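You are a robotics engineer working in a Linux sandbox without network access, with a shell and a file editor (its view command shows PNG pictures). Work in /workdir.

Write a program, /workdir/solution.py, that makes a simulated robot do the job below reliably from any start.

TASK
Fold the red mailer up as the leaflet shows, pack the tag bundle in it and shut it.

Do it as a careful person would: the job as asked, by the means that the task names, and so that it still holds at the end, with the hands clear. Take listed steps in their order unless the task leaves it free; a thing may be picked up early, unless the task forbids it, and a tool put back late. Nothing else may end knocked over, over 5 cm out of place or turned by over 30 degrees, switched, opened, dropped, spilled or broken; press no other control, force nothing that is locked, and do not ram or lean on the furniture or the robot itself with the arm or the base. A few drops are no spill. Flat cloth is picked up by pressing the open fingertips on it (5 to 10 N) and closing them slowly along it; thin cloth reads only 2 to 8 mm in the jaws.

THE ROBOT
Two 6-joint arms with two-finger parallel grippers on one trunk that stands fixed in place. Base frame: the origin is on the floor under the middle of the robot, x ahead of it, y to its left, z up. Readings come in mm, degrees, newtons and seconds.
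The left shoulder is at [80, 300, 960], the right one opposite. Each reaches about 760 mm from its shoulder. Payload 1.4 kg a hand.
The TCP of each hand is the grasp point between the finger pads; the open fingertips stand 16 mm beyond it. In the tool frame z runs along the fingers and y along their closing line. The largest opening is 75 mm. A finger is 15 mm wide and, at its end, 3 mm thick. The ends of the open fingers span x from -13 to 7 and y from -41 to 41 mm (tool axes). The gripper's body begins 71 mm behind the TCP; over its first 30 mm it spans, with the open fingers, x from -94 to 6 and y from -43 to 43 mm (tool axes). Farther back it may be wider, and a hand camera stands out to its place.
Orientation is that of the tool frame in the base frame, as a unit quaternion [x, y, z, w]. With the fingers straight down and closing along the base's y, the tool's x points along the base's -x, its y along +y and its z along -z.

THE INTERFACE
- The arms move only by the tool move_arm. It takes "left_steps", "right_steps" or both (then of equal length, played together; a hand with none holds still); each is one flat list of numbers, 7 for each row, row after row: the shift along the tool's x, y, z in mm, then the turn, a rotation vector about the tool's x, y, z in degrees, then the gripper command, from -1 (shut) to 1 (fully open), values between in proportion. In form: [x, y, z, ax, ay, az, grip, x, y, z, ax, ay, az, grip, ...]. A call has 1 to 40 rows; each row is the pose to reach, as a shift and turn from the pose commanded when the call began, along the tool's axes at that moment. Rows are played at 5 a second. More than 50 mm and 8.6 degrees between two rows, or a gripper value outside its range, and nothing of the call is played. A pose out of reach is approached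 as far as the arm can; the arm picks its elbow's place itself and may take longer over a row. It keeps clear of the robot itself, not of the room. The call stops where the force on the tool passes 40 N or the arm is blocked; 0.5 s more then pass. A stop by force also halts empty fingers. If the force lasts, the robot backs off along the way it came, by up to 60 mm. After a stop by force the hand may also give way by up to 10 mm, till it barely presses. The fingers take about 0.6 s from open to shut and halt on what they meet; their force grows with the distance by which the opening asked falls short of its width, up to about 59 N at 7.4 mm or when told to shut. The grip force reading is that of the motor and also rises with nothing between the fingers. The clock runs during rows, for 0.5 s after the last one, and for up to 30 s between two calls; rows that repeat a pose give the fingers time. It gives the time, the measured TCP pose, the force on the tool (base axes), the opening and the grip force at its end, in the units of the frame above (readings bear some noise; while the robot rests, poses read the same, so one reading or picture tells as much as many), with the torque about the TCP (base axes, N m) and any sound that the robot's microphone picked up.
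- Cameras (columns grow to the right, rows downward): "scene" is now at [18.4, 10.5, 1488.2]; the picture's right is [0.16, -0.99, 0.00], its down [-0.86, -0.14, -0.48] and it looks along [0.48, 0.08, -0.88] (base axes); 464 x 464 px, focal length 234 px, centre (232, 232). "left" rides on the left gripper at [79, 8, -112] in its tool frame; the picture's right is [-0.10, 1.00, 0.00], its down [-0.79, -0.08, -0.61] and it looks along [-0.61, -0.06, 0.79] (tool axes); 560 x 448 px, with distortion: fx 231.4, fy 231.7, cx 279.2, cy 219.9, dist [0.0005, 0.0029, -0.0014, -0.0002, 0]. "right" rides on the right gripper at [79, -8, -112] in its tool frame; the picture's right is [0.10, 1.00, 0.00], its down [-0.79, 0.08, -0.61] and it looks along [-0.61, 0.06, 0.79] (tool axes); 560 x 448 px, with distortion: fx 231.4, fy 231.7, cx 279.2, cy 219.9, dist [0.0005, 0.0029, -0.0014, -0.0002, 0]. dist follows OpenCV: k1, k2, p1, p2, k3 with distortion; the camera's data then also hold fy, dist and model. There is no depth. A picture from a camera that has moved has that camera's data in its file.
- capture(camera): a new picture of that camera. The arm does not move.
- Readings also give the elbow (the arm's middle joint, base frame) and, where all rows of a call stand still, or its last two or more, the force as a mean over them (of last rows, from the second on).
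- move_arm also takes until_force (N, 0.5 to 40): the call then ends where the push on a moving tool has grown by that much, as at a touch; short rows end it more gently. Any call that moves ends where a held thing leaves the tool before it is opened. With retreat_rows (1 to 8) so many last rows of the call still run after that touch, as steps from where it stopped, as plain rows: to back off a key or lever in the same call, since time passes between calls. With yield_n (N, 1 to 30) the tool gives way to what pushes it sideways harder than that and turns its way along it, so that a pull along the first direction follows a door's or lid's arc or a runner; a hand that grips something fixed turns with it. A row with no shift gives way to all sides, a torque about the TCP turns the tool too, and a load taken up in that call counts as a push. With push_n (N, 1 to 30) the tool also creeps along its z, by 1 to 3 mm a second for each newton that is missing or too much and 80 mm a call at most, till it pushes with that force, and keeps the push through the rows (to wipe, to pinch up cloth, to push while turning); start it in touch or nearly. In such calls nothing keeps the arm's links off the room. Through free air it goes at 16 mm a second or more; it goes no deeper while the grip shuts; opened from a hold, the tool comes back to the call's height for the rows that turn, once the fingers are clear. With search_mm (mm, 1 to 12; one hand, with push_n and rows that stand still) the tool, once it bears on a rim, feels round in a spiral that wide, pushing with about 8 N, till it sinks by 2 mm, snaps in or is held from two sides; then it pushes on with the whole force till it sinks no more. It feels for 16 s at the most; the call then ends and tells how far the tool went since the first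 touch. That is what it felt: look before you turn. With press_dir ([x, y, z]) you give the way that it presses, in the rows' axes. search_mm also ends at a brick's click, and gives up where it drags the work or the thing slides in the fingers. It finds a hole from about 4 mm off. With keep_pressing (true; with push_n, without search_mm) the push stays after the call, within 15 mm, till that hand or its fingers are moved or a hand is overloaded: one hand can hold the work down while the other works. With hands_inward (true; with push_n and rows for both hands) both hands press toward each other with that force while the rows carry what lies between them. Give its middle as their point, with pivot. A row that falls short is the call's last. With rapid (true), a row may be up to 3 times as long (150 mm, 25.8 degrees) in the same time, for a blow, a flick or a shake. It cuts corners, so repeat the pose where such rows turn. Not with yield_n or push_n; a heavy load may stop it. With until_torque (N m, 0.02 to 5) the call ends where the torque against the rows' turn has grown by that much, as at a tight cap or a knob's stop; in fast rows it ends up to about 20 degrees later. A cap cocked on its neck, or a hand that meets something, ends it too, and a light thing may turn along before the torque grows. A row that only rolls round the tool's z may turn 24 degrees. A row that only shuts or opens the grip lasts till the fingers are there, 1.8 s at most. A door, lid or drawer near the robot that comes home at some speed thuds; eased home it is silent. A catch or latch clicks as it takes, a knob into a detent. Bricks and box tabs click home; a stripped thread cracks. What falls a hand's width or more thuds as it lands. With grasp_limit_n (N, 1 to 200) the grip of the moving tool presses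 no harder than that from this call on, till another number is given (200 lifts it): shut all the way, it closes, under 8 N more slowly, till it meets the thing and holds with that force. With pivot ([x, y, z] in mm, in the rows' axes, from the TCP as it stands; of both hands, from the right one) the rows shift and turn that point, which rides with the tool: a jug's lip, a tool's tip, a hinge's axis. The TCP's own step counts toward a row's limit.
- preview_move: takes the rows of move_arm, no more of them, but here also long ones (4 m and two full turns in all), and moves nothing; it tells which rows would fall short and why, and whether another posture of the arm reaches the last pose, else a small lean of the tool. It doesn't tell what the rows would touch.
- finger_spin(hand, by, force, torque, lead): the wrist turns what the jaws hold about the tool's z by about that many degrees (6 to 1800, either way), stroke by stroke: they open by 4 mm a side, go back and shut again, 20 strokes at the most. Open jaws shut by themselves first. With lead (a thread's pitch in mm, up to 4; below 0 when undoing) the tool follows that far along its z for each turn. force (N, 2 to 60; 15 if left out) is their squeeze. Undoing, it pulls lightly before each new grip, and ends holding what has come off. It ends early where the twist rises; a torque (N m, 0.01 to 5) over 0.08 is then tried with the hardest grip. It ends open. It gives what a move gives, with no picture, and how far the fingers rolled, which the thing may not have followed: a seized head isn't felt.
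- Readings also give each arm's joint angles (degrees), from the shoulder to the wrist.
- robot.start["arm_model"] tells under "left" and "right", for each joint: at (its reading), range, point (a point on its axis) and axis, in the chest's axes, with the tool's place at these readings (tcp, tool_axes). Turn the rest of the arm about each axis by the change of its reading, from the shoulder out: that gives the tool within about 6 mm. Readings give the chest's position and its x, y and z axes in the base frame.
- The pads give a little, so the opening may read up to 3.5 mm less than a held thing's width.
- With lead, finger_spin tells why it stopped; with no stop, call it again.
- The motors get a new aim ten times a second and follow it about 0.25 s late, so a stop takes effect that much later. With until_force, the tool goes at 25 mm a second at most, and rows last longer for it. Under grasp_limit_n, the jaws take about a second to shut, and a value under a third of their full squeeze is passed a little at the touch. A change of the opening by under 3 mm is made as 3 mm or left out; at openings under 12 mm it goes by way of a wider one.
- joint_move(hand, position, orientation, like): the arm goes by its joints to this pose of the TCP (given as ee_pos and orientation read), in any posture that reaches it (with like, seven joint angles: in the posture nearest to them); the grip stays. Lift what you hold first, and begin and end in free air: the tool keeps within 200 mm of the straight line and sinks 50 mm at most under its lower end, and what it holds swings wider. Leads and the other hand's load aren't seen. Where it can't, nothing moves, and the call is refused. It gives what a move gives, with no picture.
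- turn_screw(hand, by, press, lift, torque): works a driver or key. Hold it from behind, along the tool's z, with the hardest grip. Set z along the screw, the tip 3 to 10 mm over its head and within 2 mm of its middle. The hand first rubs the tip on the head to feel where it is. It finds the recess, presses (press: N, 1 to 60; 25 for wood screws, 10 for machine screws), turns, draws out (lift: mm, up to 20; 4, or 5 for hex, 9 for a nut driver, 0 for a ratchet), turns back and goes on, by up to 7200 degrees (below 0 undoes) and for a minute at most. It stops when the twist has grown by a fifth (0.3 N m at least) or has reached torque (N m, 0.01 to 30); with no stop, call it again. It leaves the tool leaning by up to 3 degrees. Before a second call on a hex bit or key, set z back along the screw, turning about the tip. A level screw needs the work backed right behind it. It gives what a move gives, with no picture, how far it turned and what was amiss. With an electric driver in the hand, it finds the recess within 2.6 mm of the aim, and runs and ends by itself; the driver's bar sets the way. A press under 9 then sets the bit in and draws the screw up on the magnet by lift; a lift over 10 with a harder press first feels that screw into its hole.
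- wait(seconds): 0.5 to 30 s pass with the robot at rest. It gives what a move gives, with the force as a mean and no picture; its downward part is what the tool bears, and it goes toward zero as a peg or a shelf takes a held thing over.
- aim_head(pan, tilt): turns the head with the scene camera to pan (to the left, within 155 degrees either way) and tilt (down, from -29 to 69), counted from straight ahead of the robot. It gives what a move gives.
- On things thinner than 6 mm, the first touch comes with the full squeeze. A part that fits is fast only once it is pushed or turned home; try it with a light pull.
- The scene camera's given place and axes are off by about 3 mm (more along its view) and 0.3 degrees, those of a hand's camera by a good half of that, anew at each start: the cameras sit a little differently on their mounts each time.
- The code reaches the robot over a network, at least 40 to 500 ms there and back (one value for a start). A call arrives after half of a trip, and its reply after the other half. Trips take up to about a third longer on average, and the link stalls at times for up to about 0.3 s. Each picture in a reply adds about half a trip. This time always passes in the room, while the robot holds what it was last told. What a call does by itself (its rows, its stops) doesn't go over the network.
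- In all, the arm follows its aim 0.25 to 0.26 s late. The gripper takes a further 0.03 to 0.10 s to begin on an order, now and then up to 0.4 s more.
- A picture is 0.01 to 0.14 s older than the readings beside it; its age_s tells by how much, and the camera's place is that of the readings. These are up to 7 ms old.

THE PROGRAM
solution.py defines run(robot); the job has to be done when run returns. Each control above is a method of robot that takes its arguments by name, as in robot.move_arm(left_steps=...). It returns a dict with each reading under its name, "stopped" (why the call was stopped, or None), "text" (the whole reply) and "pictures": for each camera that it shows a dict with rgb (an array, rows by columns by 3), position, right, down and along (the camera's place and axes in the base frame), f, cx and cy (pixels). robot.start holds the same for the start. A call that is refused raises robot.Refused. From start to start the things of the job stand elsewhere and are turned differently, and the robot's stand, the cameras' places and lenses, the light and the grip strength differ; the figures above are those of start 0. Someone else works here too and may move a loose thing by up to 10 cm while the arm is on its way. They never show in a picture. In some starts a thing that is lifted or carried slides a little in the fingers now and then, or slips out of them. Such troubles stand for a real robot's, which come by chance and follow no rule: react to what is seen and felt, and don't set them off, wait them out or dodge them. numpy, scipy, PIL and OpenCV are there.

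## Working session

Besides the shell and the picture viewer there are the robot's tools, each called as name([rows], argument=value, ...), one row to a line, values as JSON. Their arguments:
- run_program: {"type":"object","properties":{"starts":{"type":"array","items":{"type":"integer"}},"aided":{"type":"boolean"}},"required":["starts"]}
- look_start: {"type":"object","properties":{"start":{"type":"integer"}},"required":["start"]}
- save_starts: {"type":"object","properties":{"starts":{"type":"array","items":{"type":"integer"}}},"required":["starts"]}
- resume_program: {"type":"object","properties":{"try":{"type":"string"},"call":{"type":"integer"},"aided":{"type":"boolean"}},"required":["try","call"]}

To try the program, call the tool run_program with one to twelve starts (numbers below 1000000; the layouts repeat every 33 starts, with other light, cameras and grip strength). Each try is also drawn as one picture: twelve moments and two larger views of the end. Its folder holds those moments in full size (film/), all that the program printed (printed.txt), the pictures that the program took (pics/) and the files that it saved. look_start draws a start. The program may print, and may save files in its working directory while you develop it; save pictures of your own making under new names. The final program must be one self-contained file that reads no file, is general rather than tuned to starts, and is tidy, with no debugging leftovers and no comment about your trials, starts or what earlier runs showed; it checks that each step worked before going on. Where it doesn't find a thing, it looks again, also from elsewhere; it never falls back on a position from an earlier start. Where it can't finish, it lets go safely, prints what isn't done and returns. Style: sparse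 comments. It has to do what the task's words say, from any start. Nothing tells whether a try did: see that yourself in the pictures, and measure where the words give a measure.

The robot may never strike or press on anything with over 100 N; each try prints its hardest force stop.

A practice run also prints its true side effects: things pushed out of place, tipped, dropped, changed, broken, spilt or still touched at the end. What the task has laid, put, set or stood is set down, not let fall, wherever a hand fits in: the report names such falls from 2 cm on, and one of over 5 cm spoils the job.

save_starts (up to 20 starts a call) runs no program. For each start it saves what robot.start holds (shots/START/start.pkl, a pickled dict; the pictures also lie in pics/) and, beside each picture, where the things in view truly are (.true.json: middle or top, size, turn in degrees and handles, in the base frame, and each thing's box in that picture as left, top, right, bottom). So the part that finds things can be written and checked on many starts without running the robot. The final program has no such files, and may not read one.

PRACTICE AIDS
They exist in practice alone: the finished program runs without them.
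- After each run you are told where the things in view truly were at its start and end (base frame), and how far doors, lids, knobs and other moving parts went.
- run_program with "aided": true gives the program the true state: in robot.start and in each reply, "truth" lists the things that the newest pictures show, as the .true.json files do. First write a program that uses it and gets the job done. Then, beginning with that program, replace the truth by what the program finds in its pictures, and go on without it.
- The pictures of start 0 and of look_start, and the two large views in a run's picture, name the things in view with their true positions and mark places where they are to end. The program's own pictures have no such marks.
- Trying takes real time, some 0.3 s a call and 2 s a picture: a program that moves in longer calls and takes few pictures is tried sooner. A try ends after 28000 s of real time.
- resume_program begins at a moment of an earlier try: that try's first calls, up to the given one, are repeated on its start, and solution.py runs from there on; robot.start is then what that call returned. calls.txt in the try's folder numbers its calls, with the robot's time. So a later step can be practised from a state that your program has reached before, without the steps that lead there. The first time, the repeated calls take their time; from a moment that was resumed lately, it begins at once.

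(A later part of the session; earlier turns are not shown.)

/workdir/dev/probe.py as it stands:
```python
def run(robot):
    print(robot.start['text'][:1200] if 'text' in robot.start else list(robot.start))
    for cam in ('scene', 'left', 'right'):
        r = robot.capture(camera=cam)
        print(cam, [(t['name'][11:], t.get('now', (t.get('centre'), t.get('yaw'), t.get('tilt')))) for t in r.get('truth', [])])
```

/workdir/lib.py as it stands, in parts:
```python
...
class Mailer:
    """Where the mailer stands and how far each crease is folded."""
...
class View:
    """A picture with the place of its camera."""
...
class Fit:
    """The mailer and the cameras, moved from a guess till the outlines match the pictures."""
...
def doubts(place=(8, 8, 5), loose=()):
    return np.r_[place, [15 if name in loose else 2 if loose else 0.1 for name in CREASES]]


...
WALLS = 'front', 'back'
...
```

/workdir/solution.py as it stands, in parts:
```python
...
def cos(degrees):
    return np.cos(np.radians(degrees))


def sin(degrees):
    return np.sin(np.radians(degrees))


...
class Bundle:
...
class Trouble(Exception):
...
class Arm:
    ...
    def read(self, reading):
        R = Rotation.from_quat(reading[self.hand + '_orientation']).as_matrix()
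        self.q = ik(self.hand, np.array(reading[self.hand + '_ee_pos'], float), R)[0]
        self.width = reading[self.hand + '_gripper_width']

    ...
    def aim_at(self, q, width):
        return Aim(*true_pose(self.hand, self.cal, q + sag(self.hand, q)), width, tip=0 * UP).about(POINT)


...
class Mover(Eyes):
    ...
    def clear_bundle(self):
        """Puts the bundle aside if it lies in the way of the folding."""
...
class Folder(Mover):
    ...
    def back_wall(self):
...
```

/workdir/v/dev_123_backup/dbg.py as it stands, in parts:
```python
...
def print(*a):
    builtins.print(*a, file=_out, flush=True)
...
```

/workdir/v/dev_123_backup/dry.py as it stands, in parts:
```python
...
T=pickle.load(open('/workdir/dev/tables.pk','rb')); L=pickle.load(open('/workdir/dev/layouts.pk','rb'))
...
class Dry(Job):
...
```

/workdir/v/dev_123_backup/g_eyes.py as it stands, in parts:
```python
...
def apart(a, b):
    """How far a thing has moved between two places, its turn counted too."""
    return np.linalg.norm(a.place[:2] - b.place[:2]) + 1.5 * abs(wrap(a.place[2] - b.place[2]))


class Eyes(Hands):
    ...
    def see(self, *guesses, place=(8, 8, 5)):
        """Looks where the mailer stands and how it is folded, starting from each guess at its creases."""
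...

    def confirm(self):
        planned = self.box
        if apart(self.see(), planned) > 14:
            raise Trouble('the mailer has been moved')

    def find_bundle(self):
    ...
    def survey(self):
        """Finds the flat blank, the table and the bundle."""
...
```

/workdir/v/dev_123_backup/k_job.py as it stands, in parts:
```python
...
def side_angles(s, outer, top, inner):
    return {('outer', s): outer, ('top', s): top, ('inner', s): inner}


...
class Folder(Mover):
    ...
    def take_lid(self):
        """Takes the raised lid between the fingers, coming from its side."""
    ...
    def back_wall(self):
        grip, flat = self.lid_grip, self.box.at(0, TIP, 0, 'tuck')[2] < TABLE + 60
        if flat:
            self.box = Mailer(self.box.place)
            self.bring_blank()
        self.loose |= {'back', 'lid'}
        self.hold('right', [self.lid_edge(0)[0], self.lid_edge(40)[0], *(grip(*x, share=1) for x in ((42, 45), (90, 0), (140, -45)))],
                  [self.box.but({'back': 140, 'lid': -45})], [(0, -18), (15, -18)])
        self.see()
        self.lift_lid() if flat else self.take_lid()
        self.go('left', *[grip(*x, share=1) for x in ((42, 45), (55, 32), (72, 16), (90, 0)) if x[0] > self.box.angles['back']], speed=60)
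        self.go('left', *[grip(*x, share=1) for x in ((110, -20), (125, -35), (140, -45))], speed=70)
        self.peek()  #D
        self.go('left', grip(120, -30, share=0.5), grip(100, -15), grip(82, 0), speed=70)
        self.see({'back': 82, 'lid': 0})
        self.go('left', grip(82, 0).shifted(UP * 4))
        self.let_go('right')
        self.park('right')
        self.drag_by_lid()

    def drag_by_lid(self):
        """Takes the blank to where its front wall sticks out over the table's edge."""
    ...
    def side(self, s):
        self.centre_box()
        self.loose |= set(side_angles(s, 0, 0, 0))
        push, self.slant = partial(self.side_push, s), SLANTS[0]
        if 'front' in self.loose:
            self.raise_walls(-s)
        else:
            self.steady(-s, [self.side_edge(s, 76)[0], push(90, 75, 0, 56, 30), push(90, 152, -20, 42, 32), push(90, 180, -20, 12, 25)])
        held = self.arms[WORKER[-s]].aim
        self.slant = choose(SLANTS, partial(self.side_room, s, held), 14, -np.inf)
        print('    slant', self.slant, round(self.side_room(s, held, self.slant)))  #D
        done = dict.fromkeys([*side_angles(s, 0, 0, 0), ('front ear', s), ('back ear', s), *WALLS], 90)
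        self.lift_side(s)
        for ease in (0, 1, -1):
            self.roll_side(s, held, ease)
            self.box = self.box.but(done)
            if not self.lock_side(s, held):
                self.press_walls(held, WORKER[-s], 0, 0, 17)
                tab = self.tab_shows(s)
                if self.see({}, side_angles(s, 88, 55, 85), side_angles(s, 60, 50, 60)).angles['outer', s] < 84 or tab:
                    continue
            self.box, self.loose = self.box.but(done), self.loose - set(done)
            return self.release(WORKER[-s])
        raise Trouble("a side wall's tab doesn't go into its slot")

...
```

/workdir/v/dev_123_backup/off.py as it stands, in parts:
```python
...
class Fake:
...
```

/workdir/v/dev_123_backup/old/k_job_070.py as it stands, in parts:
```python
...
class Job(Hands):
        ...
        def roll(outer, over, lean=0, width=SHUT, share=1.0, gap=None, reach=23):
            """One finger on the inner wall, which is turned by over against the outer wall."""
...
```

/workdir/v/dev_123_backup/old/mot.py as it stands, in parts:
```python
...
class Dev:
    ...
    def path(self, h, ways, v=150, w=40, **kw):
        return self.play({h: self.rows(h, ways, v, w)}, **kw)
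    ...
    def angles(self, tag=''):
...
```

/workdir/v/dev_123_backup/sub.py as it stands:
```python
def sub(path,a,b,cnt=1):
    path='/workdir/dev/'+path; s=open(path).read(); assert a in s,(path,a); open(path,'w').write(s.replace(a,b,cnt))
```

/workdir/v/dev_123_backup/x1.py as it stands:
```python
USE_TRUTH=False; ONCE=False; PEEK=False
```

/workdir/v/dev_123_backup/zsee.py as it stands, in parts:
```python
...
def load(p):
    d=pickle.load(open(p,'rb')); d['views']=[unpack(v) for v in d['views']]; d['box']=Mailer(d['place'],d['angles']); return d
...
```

View /workdir/v/a.png

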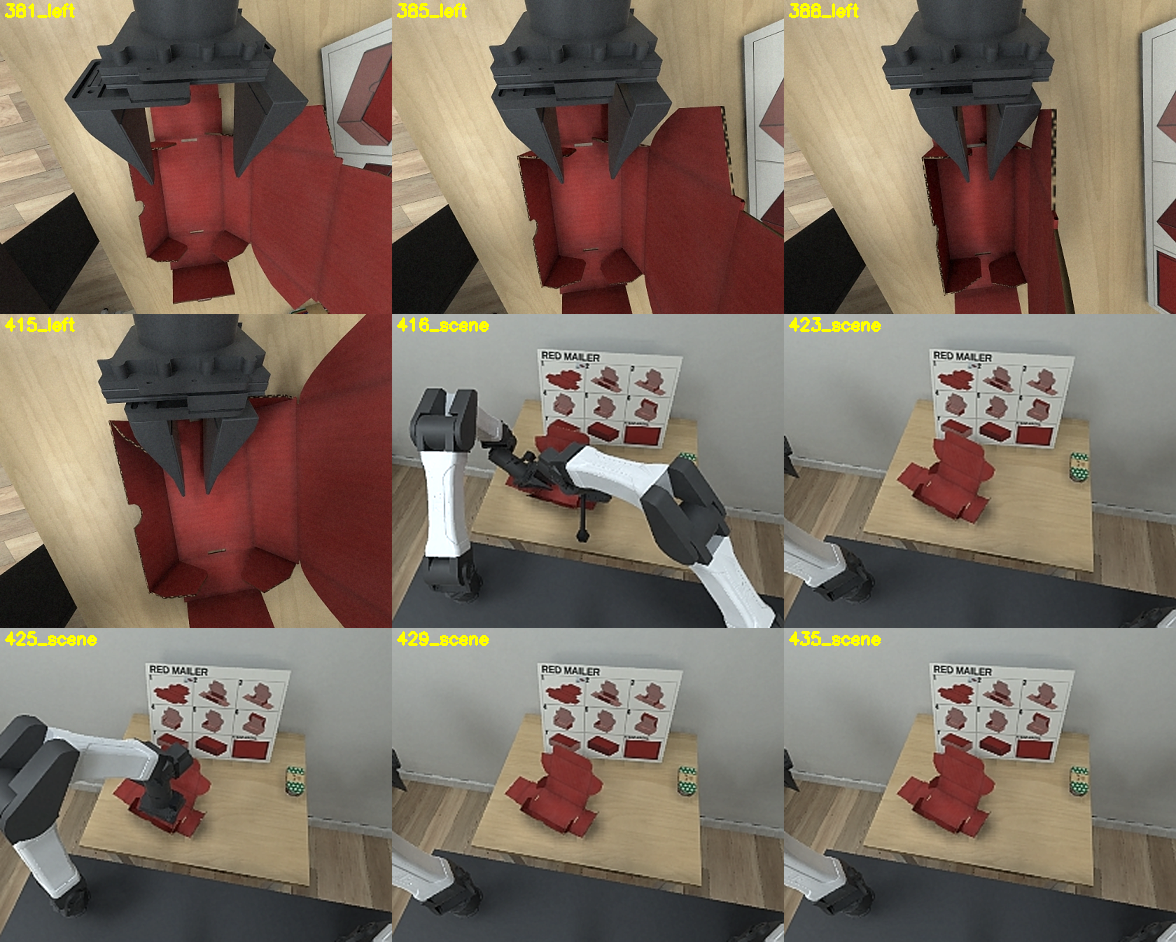

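```bash
cd /workdir && cp dev/probe.py solution.py && python3 sheet.py 127_start2532 349_scene 350_left 351_right -c 3 -s 0.9
```

```text
(no output)
```

View /workdir/v/a.png

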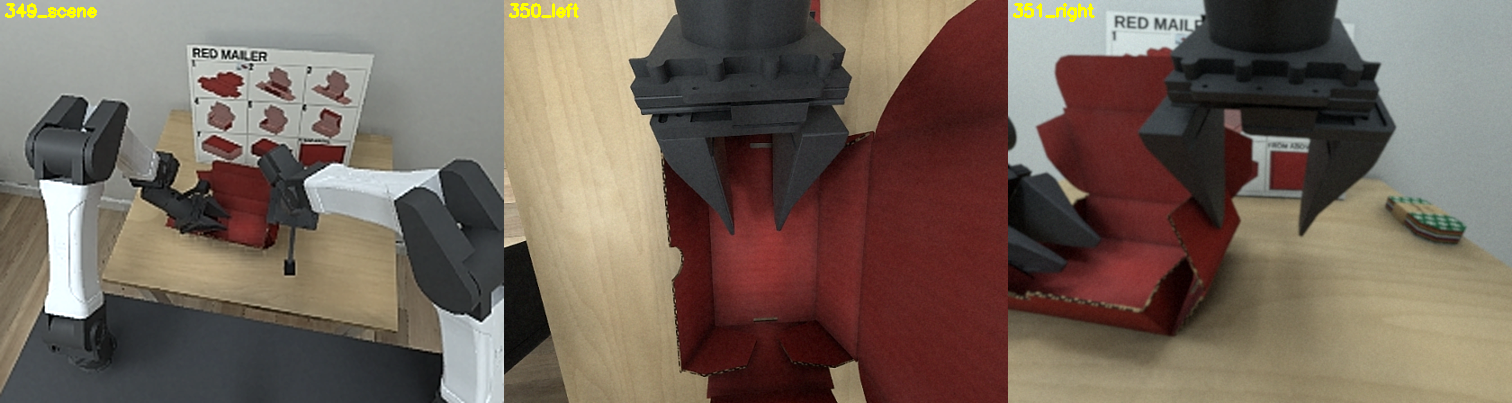

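```bash
cd /workdir && cp v/final_123.py solution.py && cat > dev/zlid.py <<'EOF'
import sys,json,glob; sys.path.insert(0,'/workdir')
from lib import *
from PIL import Image
def view(run,n):
    f=f'runs/{run}/pics/{n}'; j=json.load(open(f+'.json')); j['rgb']=np.array(Image.open(f+'.png').convert('RGB')); return View(j)
R='125_start2532'
ears={(w+' ear',s):90 for w in WALLS for s in(-1,1)}
for n,place,ang in (('150_scene',(318,98,-79),dict(back=66,lid=-6)),('171_scene',(335,100,-82),dict(back=62,lid=-6)),('193_scene',(315,98,-79),dict(back=66,lid=0)),('218_scene',(320,98,-79),dict(back=70,lid=0)),
    ('241_scene',(410,75,-90),dict(back=62,lid=0,front=70)),('291_scene',(410,75,-90),{**ears,'back':50,'lid':0,'front':55}),('369_scene',(410,125,-93),{**ears,'back':50,'lid':0,'front':55,('outer',1):30,('top',1):30}),('435_scene',(386,185,-110),{**ears,'back':50,'lid':0,'front':55})):
    v=view(R,n); f=Fit([v],Mailer(place,ang),doubts((12,12,6),set(ang)))
    print(n,f.mailer.place.round(1),round(f.share,2),{k:round(f.mailer.angles[k]) for k in ang if k not in ears})
EOF
python3 dev/zlid.py; cat dev/b_model.py | sed -n 1,60p
```

```text
150_scene [323.6  99.8 -79.3] 0.96 {'back': 65, 'lid': -12}
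171_scene [328.1 101.1 -81.9] 0.97 {'back': 62, 'lid': -14}
193_scene [292.5  95.8 -80.5] 0.84 {'back': 51, 'lid': 23}
218_scene [325.   97.5 -79.9] 0.95 {'back': 65, 'lid': 19}
241_scene [415.6  74.9 -90.5] 0.94 {'back': 64, 'lid': 20, 'front': 70}
291_scene [416.   75.5 -90.4] 0.85 {'back': 54, 'lid': 5, 'front': 57}
369_scene [ 397.6  130.5 -100. ] 0.82 {'back': 49, 'lid': 22, 'front': 53, ('outer', 1): 29, ('top', 1): 56}
435_scene [ 395.2  184.7 -110.3] 0.8 {'back': 46, 'lid': 26, 'front': 52}


# ---------------------------------------------------------------- the mailer
# Its frame: origin on the table under the middle of the bottom, u along the box, v toward the lid, z up.

CARD = 1.6
SIDE, TOP, INNER, END = 80.8, 127.8, 132.55, 178.0
WALL, RIM, LID, TUCK, TIP = 46.0, 92.7, 93.1, 182.7, 223.9
EAR, WING = 78.4, 72.4


def both_sides(half):
    return half + [(-u, v) for u, v in half[::-1] if u]


def build_panels():
    """name: (parent, point on the crease, its direction, outline when flat)."""
    notch = [(0, -82), (5.5, -83.4), (9.3, -87), (10.8, -RIM)]
    ear = [(EAR, 47.8), (116, 47.8), (120.1, 52), (120.1, 75.3), (95.2, 90.2), (EAR, 91.2)]
    wing = [(WING, 95), (81.4, 96.7), (92.4, 104.8), (102.8, 118.1), (111.2, 132.9), (111.2, 164.2), (WING, 177.8)]
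    tuck = [(68.3, TUCK), (68.3, 203.4), (66, 213), (57.6, 221.2), (48.5, TIP)]
    panels = {
        'bottom': (None, None, None, both_sides([(SIDE, -WALL), (SIDE, WALL)])),
        'front': ('bottom', (0, -WALL), (-1, 0), both_sides(notch + [(EAR, -RIM), (EAR, -WALL)])),
        'back': ('bottom', (0, WALL), (1, 0), both_sides([(EAR, WALL), (EAR, LID)])),
        'lid': ('back', (0, LID), (1, 0), both_sides([(WING, LID), (WING, TUCK)])),
        'tuck': ('lid', (0, TUCK), (1, 0), both_sides(tuck)),
    }
    for s in (-1, 1):
        for name, parent, u, outline in (
                ('outer', 'bottom', SIDE, [(SIDE, -46.4), (TOP, -46.4), (TOP, 46.4), (SIDE, 46.4)]),
                ('top', ('outer', s), TOP, [(TOP, -43.8), (INNER, -43.5), (INNER, 43.5), (TOP, 43.8)]),
                ('inner', ('top', s), INNER, [(INNER, -43.5), (END, -40.7), (END, 40.7), (INNER, 43.5)]),
                ('front ear', 'front', EAR, [(u, -v) for u, v in ear[::-1]]),
                ('back ear', 'back', EAR, ear),
                ('wing', 'lid', WING, wing)):
            panels[name, s] = (parent, (s * u, 0), (0, -s), [(s * u, v) for u, v in outline[::s]])
    return panels


PANELS = build_panels()
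CREASES = [name for name in PANELS if name != 'bottom']


class Mailer:
    """Where the mailer stands and how far each crease is folded."""

    def __init__(self, place, angles=None):
        self.place = np.array(place, float)  # x, y, turn of u
        self.angles = {**dict.fromkeys(CREASES, 0.0), **(angles or {})}
        self.R = spin([0, 0, self.place[2]])
        self.origin = vec(self.place[0], self.place[1], TABLE)
        self.poses = {'bottom': (self.R, self.origin)}

    def but(self, angles):
        return Mailer(self.place, {**self.angles, **angles})

    def at_place(self, place):
        return Mailer(place, self.angles)
```

```bash
cd /workdir
cat runs/11[6-9]*/printed.txt runs/12[0-5]*/printed.txt | grep -v "^$" | sort | uniq -c | sort -rn | head -20
cat > dev/zfront.py <<'EOF'
import glob,re,numpy as np
for f in sorted(glob.glob('runs/*/out.txt')):
    run=int(f.split('/')[1].split('_')[0])
    if run<94: continue
    t=open(f).read()
    st=re.findall(r'table (\d+)',t)
    m=re.search(r'== 2 .*?(?=== 3|== end)',t,re.S)
    if not m or not st: continue
    L=[l for l in m.group(0).split('\n') if re.match(r' \d+ front_wall [slr]+ \[',l)]
    if len(L)<2: continue
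    P=[np.array(re.search(r'\[([^\]]*)\]',l).group(1).split(),float) for l in L]
    a=np.radians(P[0][2]); rim=P[0][0]-42*np.cos(a)+92.7*np.sin(a)
    lid=re.findall(r'attempt s .*lid=(-?\d+)',t)[:2]
    print(f.split('/')[1],st[-1],'over %.0f'%(int(st[-1])-rim),P[1]-P[0],re.search(r'front=\S+',L[1]).group(0),lid,'TROUBLE' if 'Trouble' in m.group(0) else '')
EOF
python3 dev/zfront.py | sort -k2,2n | cut -c1-90; cat dev/e_room.py | sed -n 1,73p; grep -n "edge_place\|bench_place" -A3 dev/h_move.py | head -50
```

```text
     66 The mailer is packed and shut.
      4 Trouble: the right arm doesn't reach into the box
      3 Trouble: the tag bundle isn't in the fingers
      2 Trouble: the mailer has been moved
      2 Trouble: the mailer doesn't show as expected
      2 Trouble: the mailer doesn't show
      1 Trouble: the tag bundle doesn't move
      1 Trouble: the front wall doesn't lift
      1 Trouble: the arm stopped: stopped in row 5 (left hand): the force on the tool passed its limit at 40 N (the readings are from after the stop); the commanded pose is now the measured one
      1 Trouble: the arm stopped: stopped in row 18 (left hand): the force on the tool passed its limit at 40 N (the readings are from after the stop); the commanded pose is now the measured one
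      1 Trouble: the arm stopped: out of reach
      1 Trouble: no room for the hands
      1 Not done: right side wall, left side wall, packing the tag bundle, right wing, left wing, shutting the lid
      1 Not done: packing the tag bundle, right wing, left wing, shutting the lid
      1 Not done: finding the things, back wall, front wall, left ears, right ears, right side wall, left side wall, packing the tag bundle, right wing, left wing, shutting the lid
100_start27 216 over 11 [ 8.  2. -5.] front=74 ['-14', '-17'] 
106_start24 216 over 9 [ 2.  0. -1.] front=1 ['-10', '-13'] TROUBLE
106_start27 216 over 10 [ 7.  2. -6.] front=72 ['-13', '-19'] 
119_start951 218 over 12 [ 7.  2. -6.] front=71 ['-12', '-15'] 
106_start0 220 over 8 [ 5.  2. -4.] front=75 ['-13', '-16'] 
122_start951 220 over 14 [ 6.  2. -6.] front=72 ['-13', '-14'] 
094_start4 222 over 10 [ 3.  1. -3.] front=6 ['-11', '-16'] TROUBLE
126_start2532 226 over 6 [ 5.  2. -3.] front=78 ['-6', '-14'] 
115_start3 264 over 22 [ 4.  0. -2.] front=76 ['-15', '-15'] 
100_start16 266 over 20 [ 4.  1. -2.] front=76 ['-13', '-15'] 
106_start32 266 over 20 [ 3.  0. -2.] front=79 ['-13', '-15'] 
115_start12 266 over 28 [ 4.  1. -2.] front=77 ['-14', '-16'] 
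126_start2566 266 over 18 [ 2.  2. -2.] front=77 ['-15', '-11'] 
094_start6 268 over 21 [ 4.  1. -3.] front=76 ['-15', '-16'] 
100_start25 268 over 17 [ 4.  1. -2.] front=77 ['-14', '-14'] 
106_start31 268 over 18 [ 2.  1. -2.] front=78 ['-13', '-10'] 
115_start6 268 over 20 [ 3.  1. -3.] front=78 ['-12', '-13'] 
100_start29 270 over 21 [ 4.  1. -2.] front=77 ['-11', '-13'] 
106_start29 270 over 21 [ 4.  0. -2.] front=77 ['-13', '-13'] 
094_start9 272 over 20 [ 4.  1. -2.] front=79 ['2', '-1'] 
115_start9 272 over 18 [ 4.  1. -3.] front=78 ['-3', '-11'] 
094_start14 308 over 20 [ 4.  1. -2.] front=75 ['-11', '-19'] 
094_start17 312 over 20 [ 4.  1. -3.] front=76 ['-13', '-13'] 
094_start13 314 over 20 [ 4.  1. -3.] front=77 ['-10', '-14'] 
115_start13 314 over 21 [ 3.  1. -2.] front=78 ['-12', '-15'] 
094_start10 316 over 18 [ 4.  0. -3.] front=78 ['-12', '-12'] 
100_start15 316 over 18 [ 5.  1. -3.] front=76 ['-18', '-15'] 
100_start21 316 over 22 [ 4.  1. -2.] front=76 ['-5', '-8'] 
122_start26 316 over 23 [ 4.  2. -4.] front=76 ['-18', '-15'] 
094_start7 318 over 17 [ 3.  2. -3.] front=77 ['-12', '-10'] 
100_start19 318 over 20 [ 4.  2. -3.] front=78 ['-12', '-13'] 
100_start26 318 over 19 [ 4.  1. -2.] front=76 ['-13', '-8'] 
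106_start28 318 over 20 [ 4.  1. -2.] front=77 ['-17', '-17'] 
115_start10 318 over 21 [ 5.  0. -2.] front=76 ['-10', '-12'] 
115_start21 318 over 19 [ 5. -1. -2.] front=75 ['-14', '-14'] 
115_start28 318 over 19 [ 3.  1. -3.] front=79 ['-8', '-9'] 
115_start7 318 over 20 [ 2.  2. -3.] front=76 ['-15', '-15'] 
122_start7 318 over 18 [ 3.  1. -4.] front=78 ['-16', '-15'] 
106_start19 320 over 19 [ 5.  0. -3.] front=79 ['-14', '-13'] 
115_start2 320 over 29 [ 5.  0. -2.] front=76 ['-12', '-12'] 
122_start28 320 over 20 [ 4.  1. -2.] front=78 ['-16', '-18'] 
106_start22 364 over 21 [ 5.  1. -3.] front=76 ['-17', '-12'] 
115_start18 368 over 28 [ 5.  0. -2.] front=78 ['-14', '-15'] 
100_start23 370 over 20 [ 5.  1. -3.] front=74 ['-14', '-12'] 
106_start23 370 over 21 [ 5.  0. -3.] front=77 ['-13', '-14'] 
106_start5 370 over 31 [ 3.  0. -3.] front=75 ['-14', '-14'] 
122_start23 370 over 22 [ 5.  0. -4.] front=76 ['-14', '-13'] 
115_start30 412 over 19 [ 4. -1. -3.] front=77 ['-16', '-14'] 
100_start30 414 over 20 [ 3.  0. -3.] front=77 ['-16', '-14'] 
106_start30 414 over 20 [ 4.  0. -2.] front=77 ['-14', '-8'] 
122_start30 416 over 20 [ 5. -1. -2.] front=76 ['-13', '-11'] 


# ---------------------------------------------------------------- room for the hands

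def block(*corners):
    hull = ConvexHull(np.array(corners, float))
    return np.unique(hull.equations.round(5), axis=0), hull.points


def slab(*levels):
    """A convex piece from its cuts across the tool: (z, x from, x to, y from, y to) each."""
    return block(*[(x, y, z) for z, x0, x1, y0, y1 in levels for x in (x0, x1) for y in (y0, y1)])


FINGER = [slab((16, -5, 7, 0, 2.8), (-13, -33, 7, 0, 9)), slab((-13, -33, 7, 0, 9), (-52, -72, 7, 0, 25), (-68, -80, 7, 0, 25))]
PALM = [slab((-64, -94, 7, -43, 43), (-101, -94, 7, -43, 43)), slab((-101, -78, -10, -34, 34), (-170, -78, -10, -34, 34)),
        slab((-100, -10, 100, -20, 20), (-138, -10, 100, -20, 20))]
# balls round the links: link, place, radius
BALLS = np.array([(0, 0, 0, -150, 43), (0, 12, 0, -80, 36), (0, 16, 0, -17, 36), (1, -5, 0, -60, 49), (1, -67, 0, 0, 36),
                  (1, 0, 0, -6, 36), (2, -44, 0, -150, 33), (2, -55, 22, -72, 41), (2, -55, -22, -72, 41),
                  (2, -20, 0, -35, 30), (2, 88, 0, -120, 14)], float)


def skin(pieces, step=14):
    """Points along the edges of convex pieces."""
    points = [a + (b - a) * t for _, corners in pieces for i, a in enumerate(corners) for j, b in enumerate(corners[:i])
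              if i ^ j in (1, 2) or i - j == 4 for t in np.linspace(0, 1, int(np.linalg.norm(b - a) / step) + 2)]
    return np.unique(np.round(points, 2), axis=0)


FINGER_SKIN, PALM_SKIN = skin(FINGER), skin(PALM, 20)


def hand_points(aim):
    finger = FINGER_SKIN + (0, aim.width / 2, 0)
    return np.vstack([finger, finger * (1, -1, 1), PALM_SKIN]) @ aim.R.T + aim.tcp()


def hand_gap(aim, points):
    """How far each point is from the hand."""
    local = (points - aim.tcp()) @ aim.R
    beside = np.column_stack([local[:, 0], np.abs(local[:, 1]) - aim.width / 2, local[:, 2]])
    return np.min([(p @ planes[:, :3].T + planes[:, 3]).max(1)
                   for p, pieces in ((beside, FINGER), (local, PALM)) for planes, _ in pieces], axis=0)


def arm_balls(hand, q):
    p, R, axes, points = fk(hand, q)
    links = [(frame(points[k] - points[k - 1], cross(axes[1], points[k] - points[k - 1])), points[k]) for k in (3, 4)]
    links.append((R, p))
    return np.array([links[int(b[0])][0] @ b[1:4] + links[int(b[0])][1] for b in BALLS])


def arms_gap(left, right):
    """The room between the two arms' links, from their balls."""
    gap = cdist(left, right) - BALLS[:, 4:] - BALLS[:, 4]
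    gap[7:, 7:] = np.inf
    return gap.min()


def body_gap(points, radius=0):
    """How far points stay from the slab that carries the arms."""
    ahead, above = points[:, 0] - 170, np.abs(points[:, 2] - 830) - 40
    return (np.hypot(np.maximum(ahead, 0), np.maximum(above, 0)) + np.minimum(np.maximum(ahead, above), 0) - radius).min()


def arm_pieces(hand, q, aim):
    """The arm and its hand as convex pieces, a little too large, for masking them in pictures."""
    ball = np.array([unit(v) for v in np.mgrid[-1:2, -1:2, -1:2].reshape(3, -1).T if v.any()])
    points = fk(hand, q)[3]
    links = [np.vstack([a + (b - a) * t + ball * 52 for t in (0, 0.5, 1)]) for a, b in zip(points[1:4], points[2:5])]
    fingers = [(skin([piece]) + (0, aim.width / 2, 0)) * (1, side, 1) for piece in FINGER for side in (1, -1)]
    return links, [piece @ aim.R.T + aim.tcp() for piece in fingers + [skin([piece]) for piece in PALM]]
54:    def edge_place(self):
55-        """Where the front wall sticks out over the table's edge."""
56-        return vec(self.table.front + 79, 100, -80) if self.table.front < 345 else vec(self.table.front + 73, 100, -90)
57-
--
59:    def bench_place(self):
60-        return vec(max(410, self.table.front + 54), max(75, self.table.right + 220), -90)
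61-
62-    def blank_room(self, places, bundle):
--
163:        blanks = blank_points(places_between(self.first_place, self.edge_place, step=50) + [self.bench_place])
164-        x, y, _ = side = np.mgrid[-135:136:15, -255:1:15, 0:1].reshape(3, -1)
165:        side = side.T + vec(*self.bench_place[:2], TABLE)
166-        return min(bundle.gap(np.vstack([*blanks, side[np.abs(x) < 80]])),
167-                   bundle.gap(side[(x < 60 - 0.33 * y) & (x > 0.12 * y - 82)]) + 21)
168-
```

```bash
cd /workdir && for r in 106_start24 094_start4 106_start27 106_start0 126_start2532 122_start951 115_start3; do echo "## $r"; awk '/== 2 /,/== 3 /' runs/$r/out.txt | grep "front_wall\|Trouble\|^  *\[" | cut -c1-170; done; cat dev/dry.py | sed -n 1,70p; cat dry.sh; cat dev/mc.py
```

```text
## 106_start24
 142 front_wall sr [306.  98. -79.] e[-0.2 -0.5  0. ] 0.90/330 front=1 back=61 lid=-14
 149 front_wall slr [308.  98. -80.] e[-0.2 -1.4 -0.1] 0.90/351 front=1 back=61 lid=-14
Trouble: the front wall doesn't lift
    149 front_wall:1629 < attempt:1999 [ 21.   72.7  34.6  38.8  14.3  77.3  26.   21.8 229.4]
 161 front_wall sr [307.  99. -80.] e[-0.2  0.2  0.1] 0.88/323 front=1 back=60 lid=-13
 168 front_wall slr [314. 100. -85.] e[-0.3 -1.  -0.2] 0.94/397 front=73 back=59 lid=-14
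## 094_start4
 147 front_wall sr [311.  99. -79.] e[ 0.2 -0.2  0.1] 0.95/366 front=2 back=61 lid=-14
 154 front_wall slr [314. 100. -82.] e[-0.1 -0.6 -0. ] 0.94/374 front=6 back=61 lid=-14
Trouble: the front wall doesn't lift
    154 front_wall:1576 < attempt:1907 [ 18.6  65.2  36.2  40.2  13.8  75.8  23.9  18.9 236.7]
 166 front_wall sr [312. 100. -82.] e[-0.6 -0.6 -0. ] 0.97/376 front=7 back=60 lid=-14
 173 front_wall slr [316. 102. -84.] e[ 0.4  0.1 -0.3] 0.93/442 front=78 back=61 lid=-15
## 106_start27
 135 front_wall sr [305. 100. -79.] e[-0.2 -0.5  0.2] 0.92/366 front=1 back=62 lid=-15
 142 front_wall slr [312. 102. -85.] e[-0.9 -0.9 -0. ] 0.90/400 front=72 back=60 lid=-16
## 106_start0
 147 front_wall sr [311.  98. -79.] e[-0.4  0.3 -0.1] 0.96/383 front=0 back=62 lid=-14
 154 front_wall slr [316. 100. -83.] e[-0.3  0.1 -0.4] 0.92/421 front=75 back=62 lid=-15
## 126_start2532
 136 front_wall sr [319.  98. -79.] e[-0.3  0.2 -0. ] 0.95/383 front=2 back=61 lid=-8
 143 front_wall slr [324. 100. -82.] e[-0.2  0.2 -0.1] 0.91/427 front=78 back=60 lid=-8
## 122_start951
 135 front_wall sr [305.  99. -79.] e[ 0.2 -1.   0.1] 0.89/347 front=1 back=62 lid=-15
 142 front_wall slr [311. 101. -85.] e[-1.4 -1.  -0.3] 0.96/379 front=72 back=61 lid=-15
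## 115_start3
 139 front_wall sr [341.  98. -80.] e[-0.4  0.3 -0.1] 0.86/342 front=-4/0 back=64 lid=-14
 146 front_wall slr [345.  98. -82.] e[-0.2 -0.8 -0.3] 0.93/461 front=76 back=63 lid=-15
import sys,pickle,time,traceback,builtins; sys.path.insert(0,'/workdir')
import lib
from lib import *
np.set_printoptions(precision=0, suppress=True, linewidth=200)
T=pickle.load(open('/workdir/dev/tables.pk','rb')); L=pickle.load(open('/workdir/dev/layouts.pk','rb'))
GN='margin links h1 h2 bodyH bodyL floor card leaflet'.split()
class Fake:
    Refused=KeyError
    def __init__(s,i):
        s.start=pickle.load(open(f'/workdir/shots/{i}/start.pkl','rb')); s.r={k:v for k,v in s.start.items() if k!='pictures'}; s.r['text']='heard: click'; s.n=0; s.rows=0
    def move_arm(s,**kw):
        s.n+=1
        for h in HANDS:
            if h+'_steps' in kw:
                rows=np.array(kw[h+'_steps']).reshape(-1,7); s.rows+=len(rows); prev=np.zeros(7)
                for r in rows:
                    if np.linalg.norm(r[:3]-prev[:3])>50 or np.linalg.norm(rotvec(spin(prev[3:6]).T@spin(r[3:6])))>8.6: raise KeyError(f'row too long {r-prev}')
                    prev=r
                R=Rotation.from_quat(s.r[h+'_orientation']).as_matrix(); s.r[h+'_ee_pos']=np.array(s.r[h+'_ee_pos'])+R@r[:3]; s.r[h+'_orientation']=Rotation.from_matrix(R@spin(r[3:6])).as_quat(); s.r[h+'_gripper_width']=(r[6]+1)*37.5
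        return s.r
    def wait(s,**kw): return s.r
    def joint_move(s,**kw): return s.r
class Dry(Job):
    def __getattr__(s,n):
        if n in('peek','bundled','override'): return lambda *a:None
        raise AttributeError(n)
    def troubled(s): raise
    def crashed(s): raise
    def skipped(s,k,name): s.name=name; return k>s.stop
    def see(s,*g,place=None):
        if g: s.box=s.box.but(g[s.__dict__.pop('pick',0)])
        return s.box
    def turn_wing(s,k): super().turn_wing(k); s.pick=1
    def look(s,c): return None
    def find_bundle(s): return s.bundle
    def check_hold(s): pass
    def survey(s):
        s.play({h:s.swing(h,a.aim_at(PARK,SHUT)) for h,a in s.arms.items()})
        t=T[s.i]; s.box=Mailer(L[s.i]['m']); s.bundle=Bundle(L[s.i]['b']); r={6:-170,16:-170,26:-270}.get(s.i,round((t[1]+20)/50)*50-20); s.table=Table(t[0],r,r+680,t[3])
    def calibrate(s,n):
        s.park()
        for h in HANDS:
            v=s.viewpoints(h,n,[]); s.log.append(f'v{len(v)}')
            for a in v: s.travel(h,a)
            s.park(h)
    def drag(s,rows,*f): s.log.append('.' if len(rows)==2 else f'z{list(rows.values())[0][0].p[2]-TABLE:.0f}'); super().drag(rows,*f)
    def prepare(s): super().prepare(); s.log.append(f'R{s.bundle_room(s.bundle):.0f}@{outward("right",s.bundle.origin)[1]:.0f}')
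    def carry_bundle(s,goal):
        ok=super().carry_bundle(goal)
        if ok: s.log.append(f'carry{goal.place}')
        return ok
    def play(s,rows,**o):
        for i in range(max(map(len,rows.values()))):
            now={h:rows[h][min(i,len(rows[h])-1)] if h in rows else s.arms[h].aim for h in HANDS}
            if i%2==0 and s.table or s.table and i==max(map(len,rows.values()))-1:
                for h in rows:
                    s.room(h,[now[h]],now[OTHER[h]]); who=next(f.name for f in traceback.extract_stack()[::-1] if f.name not in('play','go','together','travel','park','let_go'))
                    for n,g in zip(GN,s.gaps):
                        if g<(4 if n in('margin','links','bodyH','bodyL') else 2): k=(s.name[:9],who,h[0],n); s.low[k]=min(s.low.get(k,99),g)
        super().play(rows,**o)
def one(i,stop=99):
    M=Dry(Fake(i)); M.i=i; M.log=[]; M.low={}; M.stop=stop; t=time.time()
    lib.search_bundle=lambda *a,**k:M.bundle; lib.print=lambda *a:a[0].startswith(('    alongs','    reach')) or M.log.append(' '.join(map(str,a))[:40])
    try: M.log.append(' '.join(M.work()) or 'OK')
    except Exception as e:
        M.log.append(f'FAIL {M.name} {e!r} '+'<'.join(f'{f.name}' for f in traceback.extract_tb(e.__traceback__)[::-1][:6])+str(M.gaps))
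    builtins.print(i,f'xe={T[i][0]:.0f}',' '.join(M.log),f'calls={M.robot.n} rows={M.robot.rows} cpu={time.time()-t:.0f}',''.join(f'\n      {" ".join(k)} {v:.0f}' for k,v in M.low.items()),flush=True)
if __name__=='__main__':
    stop=int(sys.argv[1])
    for i in map(int,sys.argv[2:]): one(i,stop)
export OMP_NUM_THREADS=1; cd /workdir
python3 dev/dry.py ${1:-99} $(seq 0 2 32) > v/d1.txt 2>&1 & python3 dev/dry.py ${1:-99} $(seq 1 2 32) > v/d2.txt 2>&1; wait
cat v/d1.txt v/d2.txt | sed 's/ *alongs [^O]*The/ The/; s/The mailer is packed and shut./OK/; s/v3 v3 //; s/v5 v5 //; s/calls=.*//; s/carry\[[^]]*\]/c/g; s/\. /./g; s/xe=//; s/  */ /g' | cut -c1-130 | tr '\n' ';' | cut -c1-2500
"""mc.py mode seed0 seed1 : mode r = random blank places (prepare only); c = random arm errors (whole job)"""
import sys; sys.path.insert(0,'/workdir/dev')
from zst import *
A=np.array([c for v in pickle.load(open('/workdir/dev/cals.pk','rb')).values() for c in v])
class R(Dry):
    def survey(s):
        super().survey(); g=s.rng
        for a in s.arms.values():
            a.cal=A.mean(0)+1.15*(g.multivariate_normal(A.mean(0),np.cov(A.T))-A.mean(0)); a.aim=a.aim_at(a.sent,a.aim.width)
        if s.mode=='k':
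            for a,c in zip(s.arms.values(),pickle.load(open('/workdir/dev/cals.pk','rb'))[s.i]): a.cal=np.array(c); a.aim=a.aim_at(a.sent,a.aim.width)
        if s.mode=='r':
            while True:
                m=Mailer((s.table.front+g.uniform(70,220),g.uniform(-90,300),g.uniform(-180,180))); P=card_points(m)
                if s.table.margin(P).min()>-8 and s.table.leaflet_gap(P)>-10 and s.bundle.gap(P)>3 and m.place[0]<590: break
            s.box=m
        s.log.append(f'{s.box.place.round().astype(int)}')
    def drag(s,rows,*f):
        s.worst=min(s.worst,s.table.margin(s.box.at(*BALANCE))); super().drag(rows,*f)
mode=sys.argv[1]
for seed in (range(int(sys.argv[2]),int(sys.argv[3])) if len(sys.argv)==4 else map(int,sys.argv[2:])):
    i=seed%33; M=R(Fake(i)); M.i=i; M.log=[]; M.low={}; M.stop=0 if mode=='r' else 99; M.mode=mode; M.rng=np.random.default_rng(seed); M.worst=999
    lib.search_bundle=lambda *a,**k:M.bundle; lib.print=lambda *a:a[0].startswith(('    alongs','    reach')) or M.log.append(' '.join(map(str,a)).strip()[:40])
    try: M.log.append(' '.join(M.work()) or 'OK')
    except Exception as e: M.log.append(f'FAIL {M.name} {e!r} '+'<'.join(f.name for f in traceback.extract_tb(e.__traceback__)[::-1][:6])+str(M.gaps))
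    builtins.print(seed,i,f'xe={T[i][0]:.0f} w{M.worst:.0f}',' '.join(x[:1] if x.startswith('carry') else x for x in M.log if x[0]!='v'),''.join(f'\n      {" ".join(k)} {v:.0f}' for k,v in M.low.items()),flush=True)
```

```bash
cd /workdir && python3 - <<'EOF'
import sys; sys.path.insert(0,'/workdir/dev')
from sub import sub
sub('k_job.py', """            self.take_lid()
            self.drag_by_lid()
            self.see()
""", """            self.back_wall()
            self.see()
""")
sub('g_eyes.py', """    def confirm(self):
        planned = self.box
        if apart(self.see(), planned) > 14:
            raise Trouble('the mailer has been moved')
""", """    def confirm(self, *guesses):
        planned = self.box
        if apart(self.see(*guesses), planned) > 14:
            raise Trouble('the mailer has been moved')
        return self.box
""")
sub('k_job.py', "if self.see({}, side_angles(s, 88, 55, 85)", "if self.confirm({}, side_angles(s, 88, 55, 85)")
EOF
cat dev/zst.py; cat > dev/zre.py <<'EOF'
"""dry run of the back wall's redo from places round the edge place"""
import sys; sys.path.insert(0,'/workdir/dev')
from zst import *
CALS=pickle.load(open('/workdir/dev/cals.pk','rb'))
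for i in map(int,sys.argv[2:]):
  for d in eval(sys.argv[1]):
    M=Dry(Fake(i)); M.i=i; M.log=[]; M.low={}; M.stop=99; M.name='redo'
    lib.search_bundle=lambda *a,**k:M.bundle; lib.print=lambda *a:None
    M.survey()
    for a,c in zip(M.arms.values(),CALS[i]): a.cal=np.array(c); a.aim=a.aim_at(a.sent,a.aim.width)
    M.clear_bundle(); M.bundle=Bundle((M.table.front+330,M.table.right+45,180)); M.low={}
    M.box=Mailer(M.edge_place+d,{'back':61,'lid':-12}); M.loose={'back','lid','front'}
    try: M.back_wall(); r='ok'
    except Exception as e: r=f'FAIL {e} '+'<'.join(f.name for f in traceback.extract_tb(e.__traceback__)[::-1][:4])+str(M.gaps)
    builtins.print(i,f'xe={T[i][0]:.0f}',d,r,'; '.join(f'{" ".join(k[1:])} {v:.0f}' for k,v in M.low.items()),flush=True)
EOF
./mk.sh dev/x1.py; cp v/final_123.py solution.py; export OMP_NUM_THREADS=1; timeout 500 python3 dev/zre.py "[(18,2,-2),(60,0,0),(0,-60,10),(30,60,-15)]" 24 0 3 7 23 30
```

```text
import sys,pickle; sys.path.insert(0,'/workdir'); sys.path.insert(0,'/workdir/dev')
from dry import *
np.set_printoptions(precision=1, suppress=True, linewidth=200)
def state(path):
    i=int(path.split('start')[1].split('/')[0])%33; M=Dry(Fake(i)); M.i=i; M.log=[]; M.low={}; M.name=''; st=pickle.load(open(path,'rb'))
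    for h,(cal,sent,aim) in st['arms'].items():
        a=M.arms[h]; a.cal=cal; a.sent=sent; a.aim=Aim(**aim); p,R=fk(h,sent)[:2]; M.robot.r[h+'_ee_pos']=p; M.robot.r[h+'_orientation']=Rotation.from_matrix(R).as_quat(); a.read(M.robot.r)
    M.box=Mailer(*st['box']); M.bundle=None if st['bundle'] is None else Bundle(st['bundle']); M.table=Table(*st['table']); vars(M).update(st['more']); return M
24 xe=221 (18, 2, -2) ok back_wall l links -2
24 xe=221 (60, 0, 0) ok 
24 xe=221 (0, -60, 10) FAIL no room for the hands choose<hold<back_wall<<module>[ 10.8 -38.6 -23.9 -18.4  68.7 144.2  24.4  99.  203.1] 
24 xe=221 (30, 60, -15) FAIL no room for the hands choose<hold<back_wall<<module>[ 18.6 -39.6 -27.8 -17.2  93.7 161.9  24.4  99.  169.9] 
0 xe=222 (18, 2, -2) ok 
0 xe=222 (60, 0, 0) ok 
0 xe=222 (0, -60, 10) ok hold r bodyH -7; hold r bodyL -3; back_wall l links 0; back_wall r bodyH -3; back_wall r bodyL 1
0 xe=222 (30, 60, -15) FAIL no room for the hands choose<hold<back_wall<<module>[ 17.5 -53.3 -27.8 -17.2  94.9 162.1  24.4  99.  128.1] 
3 xe=269 (18, 2, -2) ok 
3 xe=269 (60, 0, 0) FAIL the left arm doesn't reach play<play<together<go[ -1.  112.   73.5  70.3 280.6 261.  186.1  99.  204.5] back_wall l margin -1
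3 xe=269 (0, -60, 10) ok 
3 xe=269 (30, 60, -15) ok 
7 xe=317 (18, 2, -2) ok back_wall l margin 2
7 xe=317 (60, 0, 0) FAIL the left arm doesn't reach play<play<together<go[  5.8  68.   58.7  61.3 286.2 258.  189.9  99.  213.3] back_wall l margin -1
7 xe=317 (0, -60, 10) FAIL the left arm doesn't reach play<play<together<go[ -0.9 109.3  73.8  75.7 264.6 243.3 182.1  99.  234.3] back_wall l margin -1
7 xe=317 (30, 60, -15) ok 
23 xe=370 (18, 2, -2) FAIL the left arm doesn't reach play<play<together<go[ -7.1  87.2  35.9  33.7 290.6 251.6 189.9  99.  264.3] pinch_lid l margin 1; back_wall l margin -12
23 xe=370 (60, 0, 0) FAIL the left arm doesn't reach play<play<together<go[-18.1  54.9  37.8  37.9 298.7 248.3 189.9  99.  222.5] pinch_lid l margin 2; back_wall l margin -24
23 xe=370 (0, -60, 10) FAIL the left arm doesn't reach play<play<together<go[-10.2  63.2  60.4  69.7 260.4 231.9 189.9  99.  267.3] pinch_lid l margin 1; back_wall l margin -13
23 xe=370 (30, 60, -15) FAIL the left arm doesn't reach play<play<together<go[ -2.2  85.3  67.3  82.6 313.7 261.2 184.   99.  229.8] pinch_lid l margin -2
30 xe=419 (18, 2, -2) FAIL the left arm doesn't reach play<play<together<go[-17.6  55.7  37.8  36.5 310.  249.9 189.9  99.  256.3] pinch_lid l margin 3; back_wall l margin -23
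30 xe=419 (60, 0, 0) FAIL the left arm doesn't reach play<play<together<go[ -6.2  72.7  24.4  20.4 367.  247.  166.6  99.  218.4] pinch_lid l margin -6
30 xe=419 (0, -60, 10) FAIL the left arm doesn't reach play<play<together<go[ -0.5  61.5  40.9  51.1 314.4 228.  166.6  99.  277.2] pinch_lid l margin -0
30 xe=419 (30, 60, -15) FAIL the left arm doesn't reach play<play<together<go[ -8.3  51.6  66.7  67.7 317.1 261.2 189.9  99.  245.9] hold r margin 4; pinch_lid l margin 3; back_wall l margin -20
```

```bash
cd /workdir && python3 sheet.py 125_start2532 369_scene 371_scene 372_left 378_scene -c 4 -s 0.65
```

```text
(no output)
```

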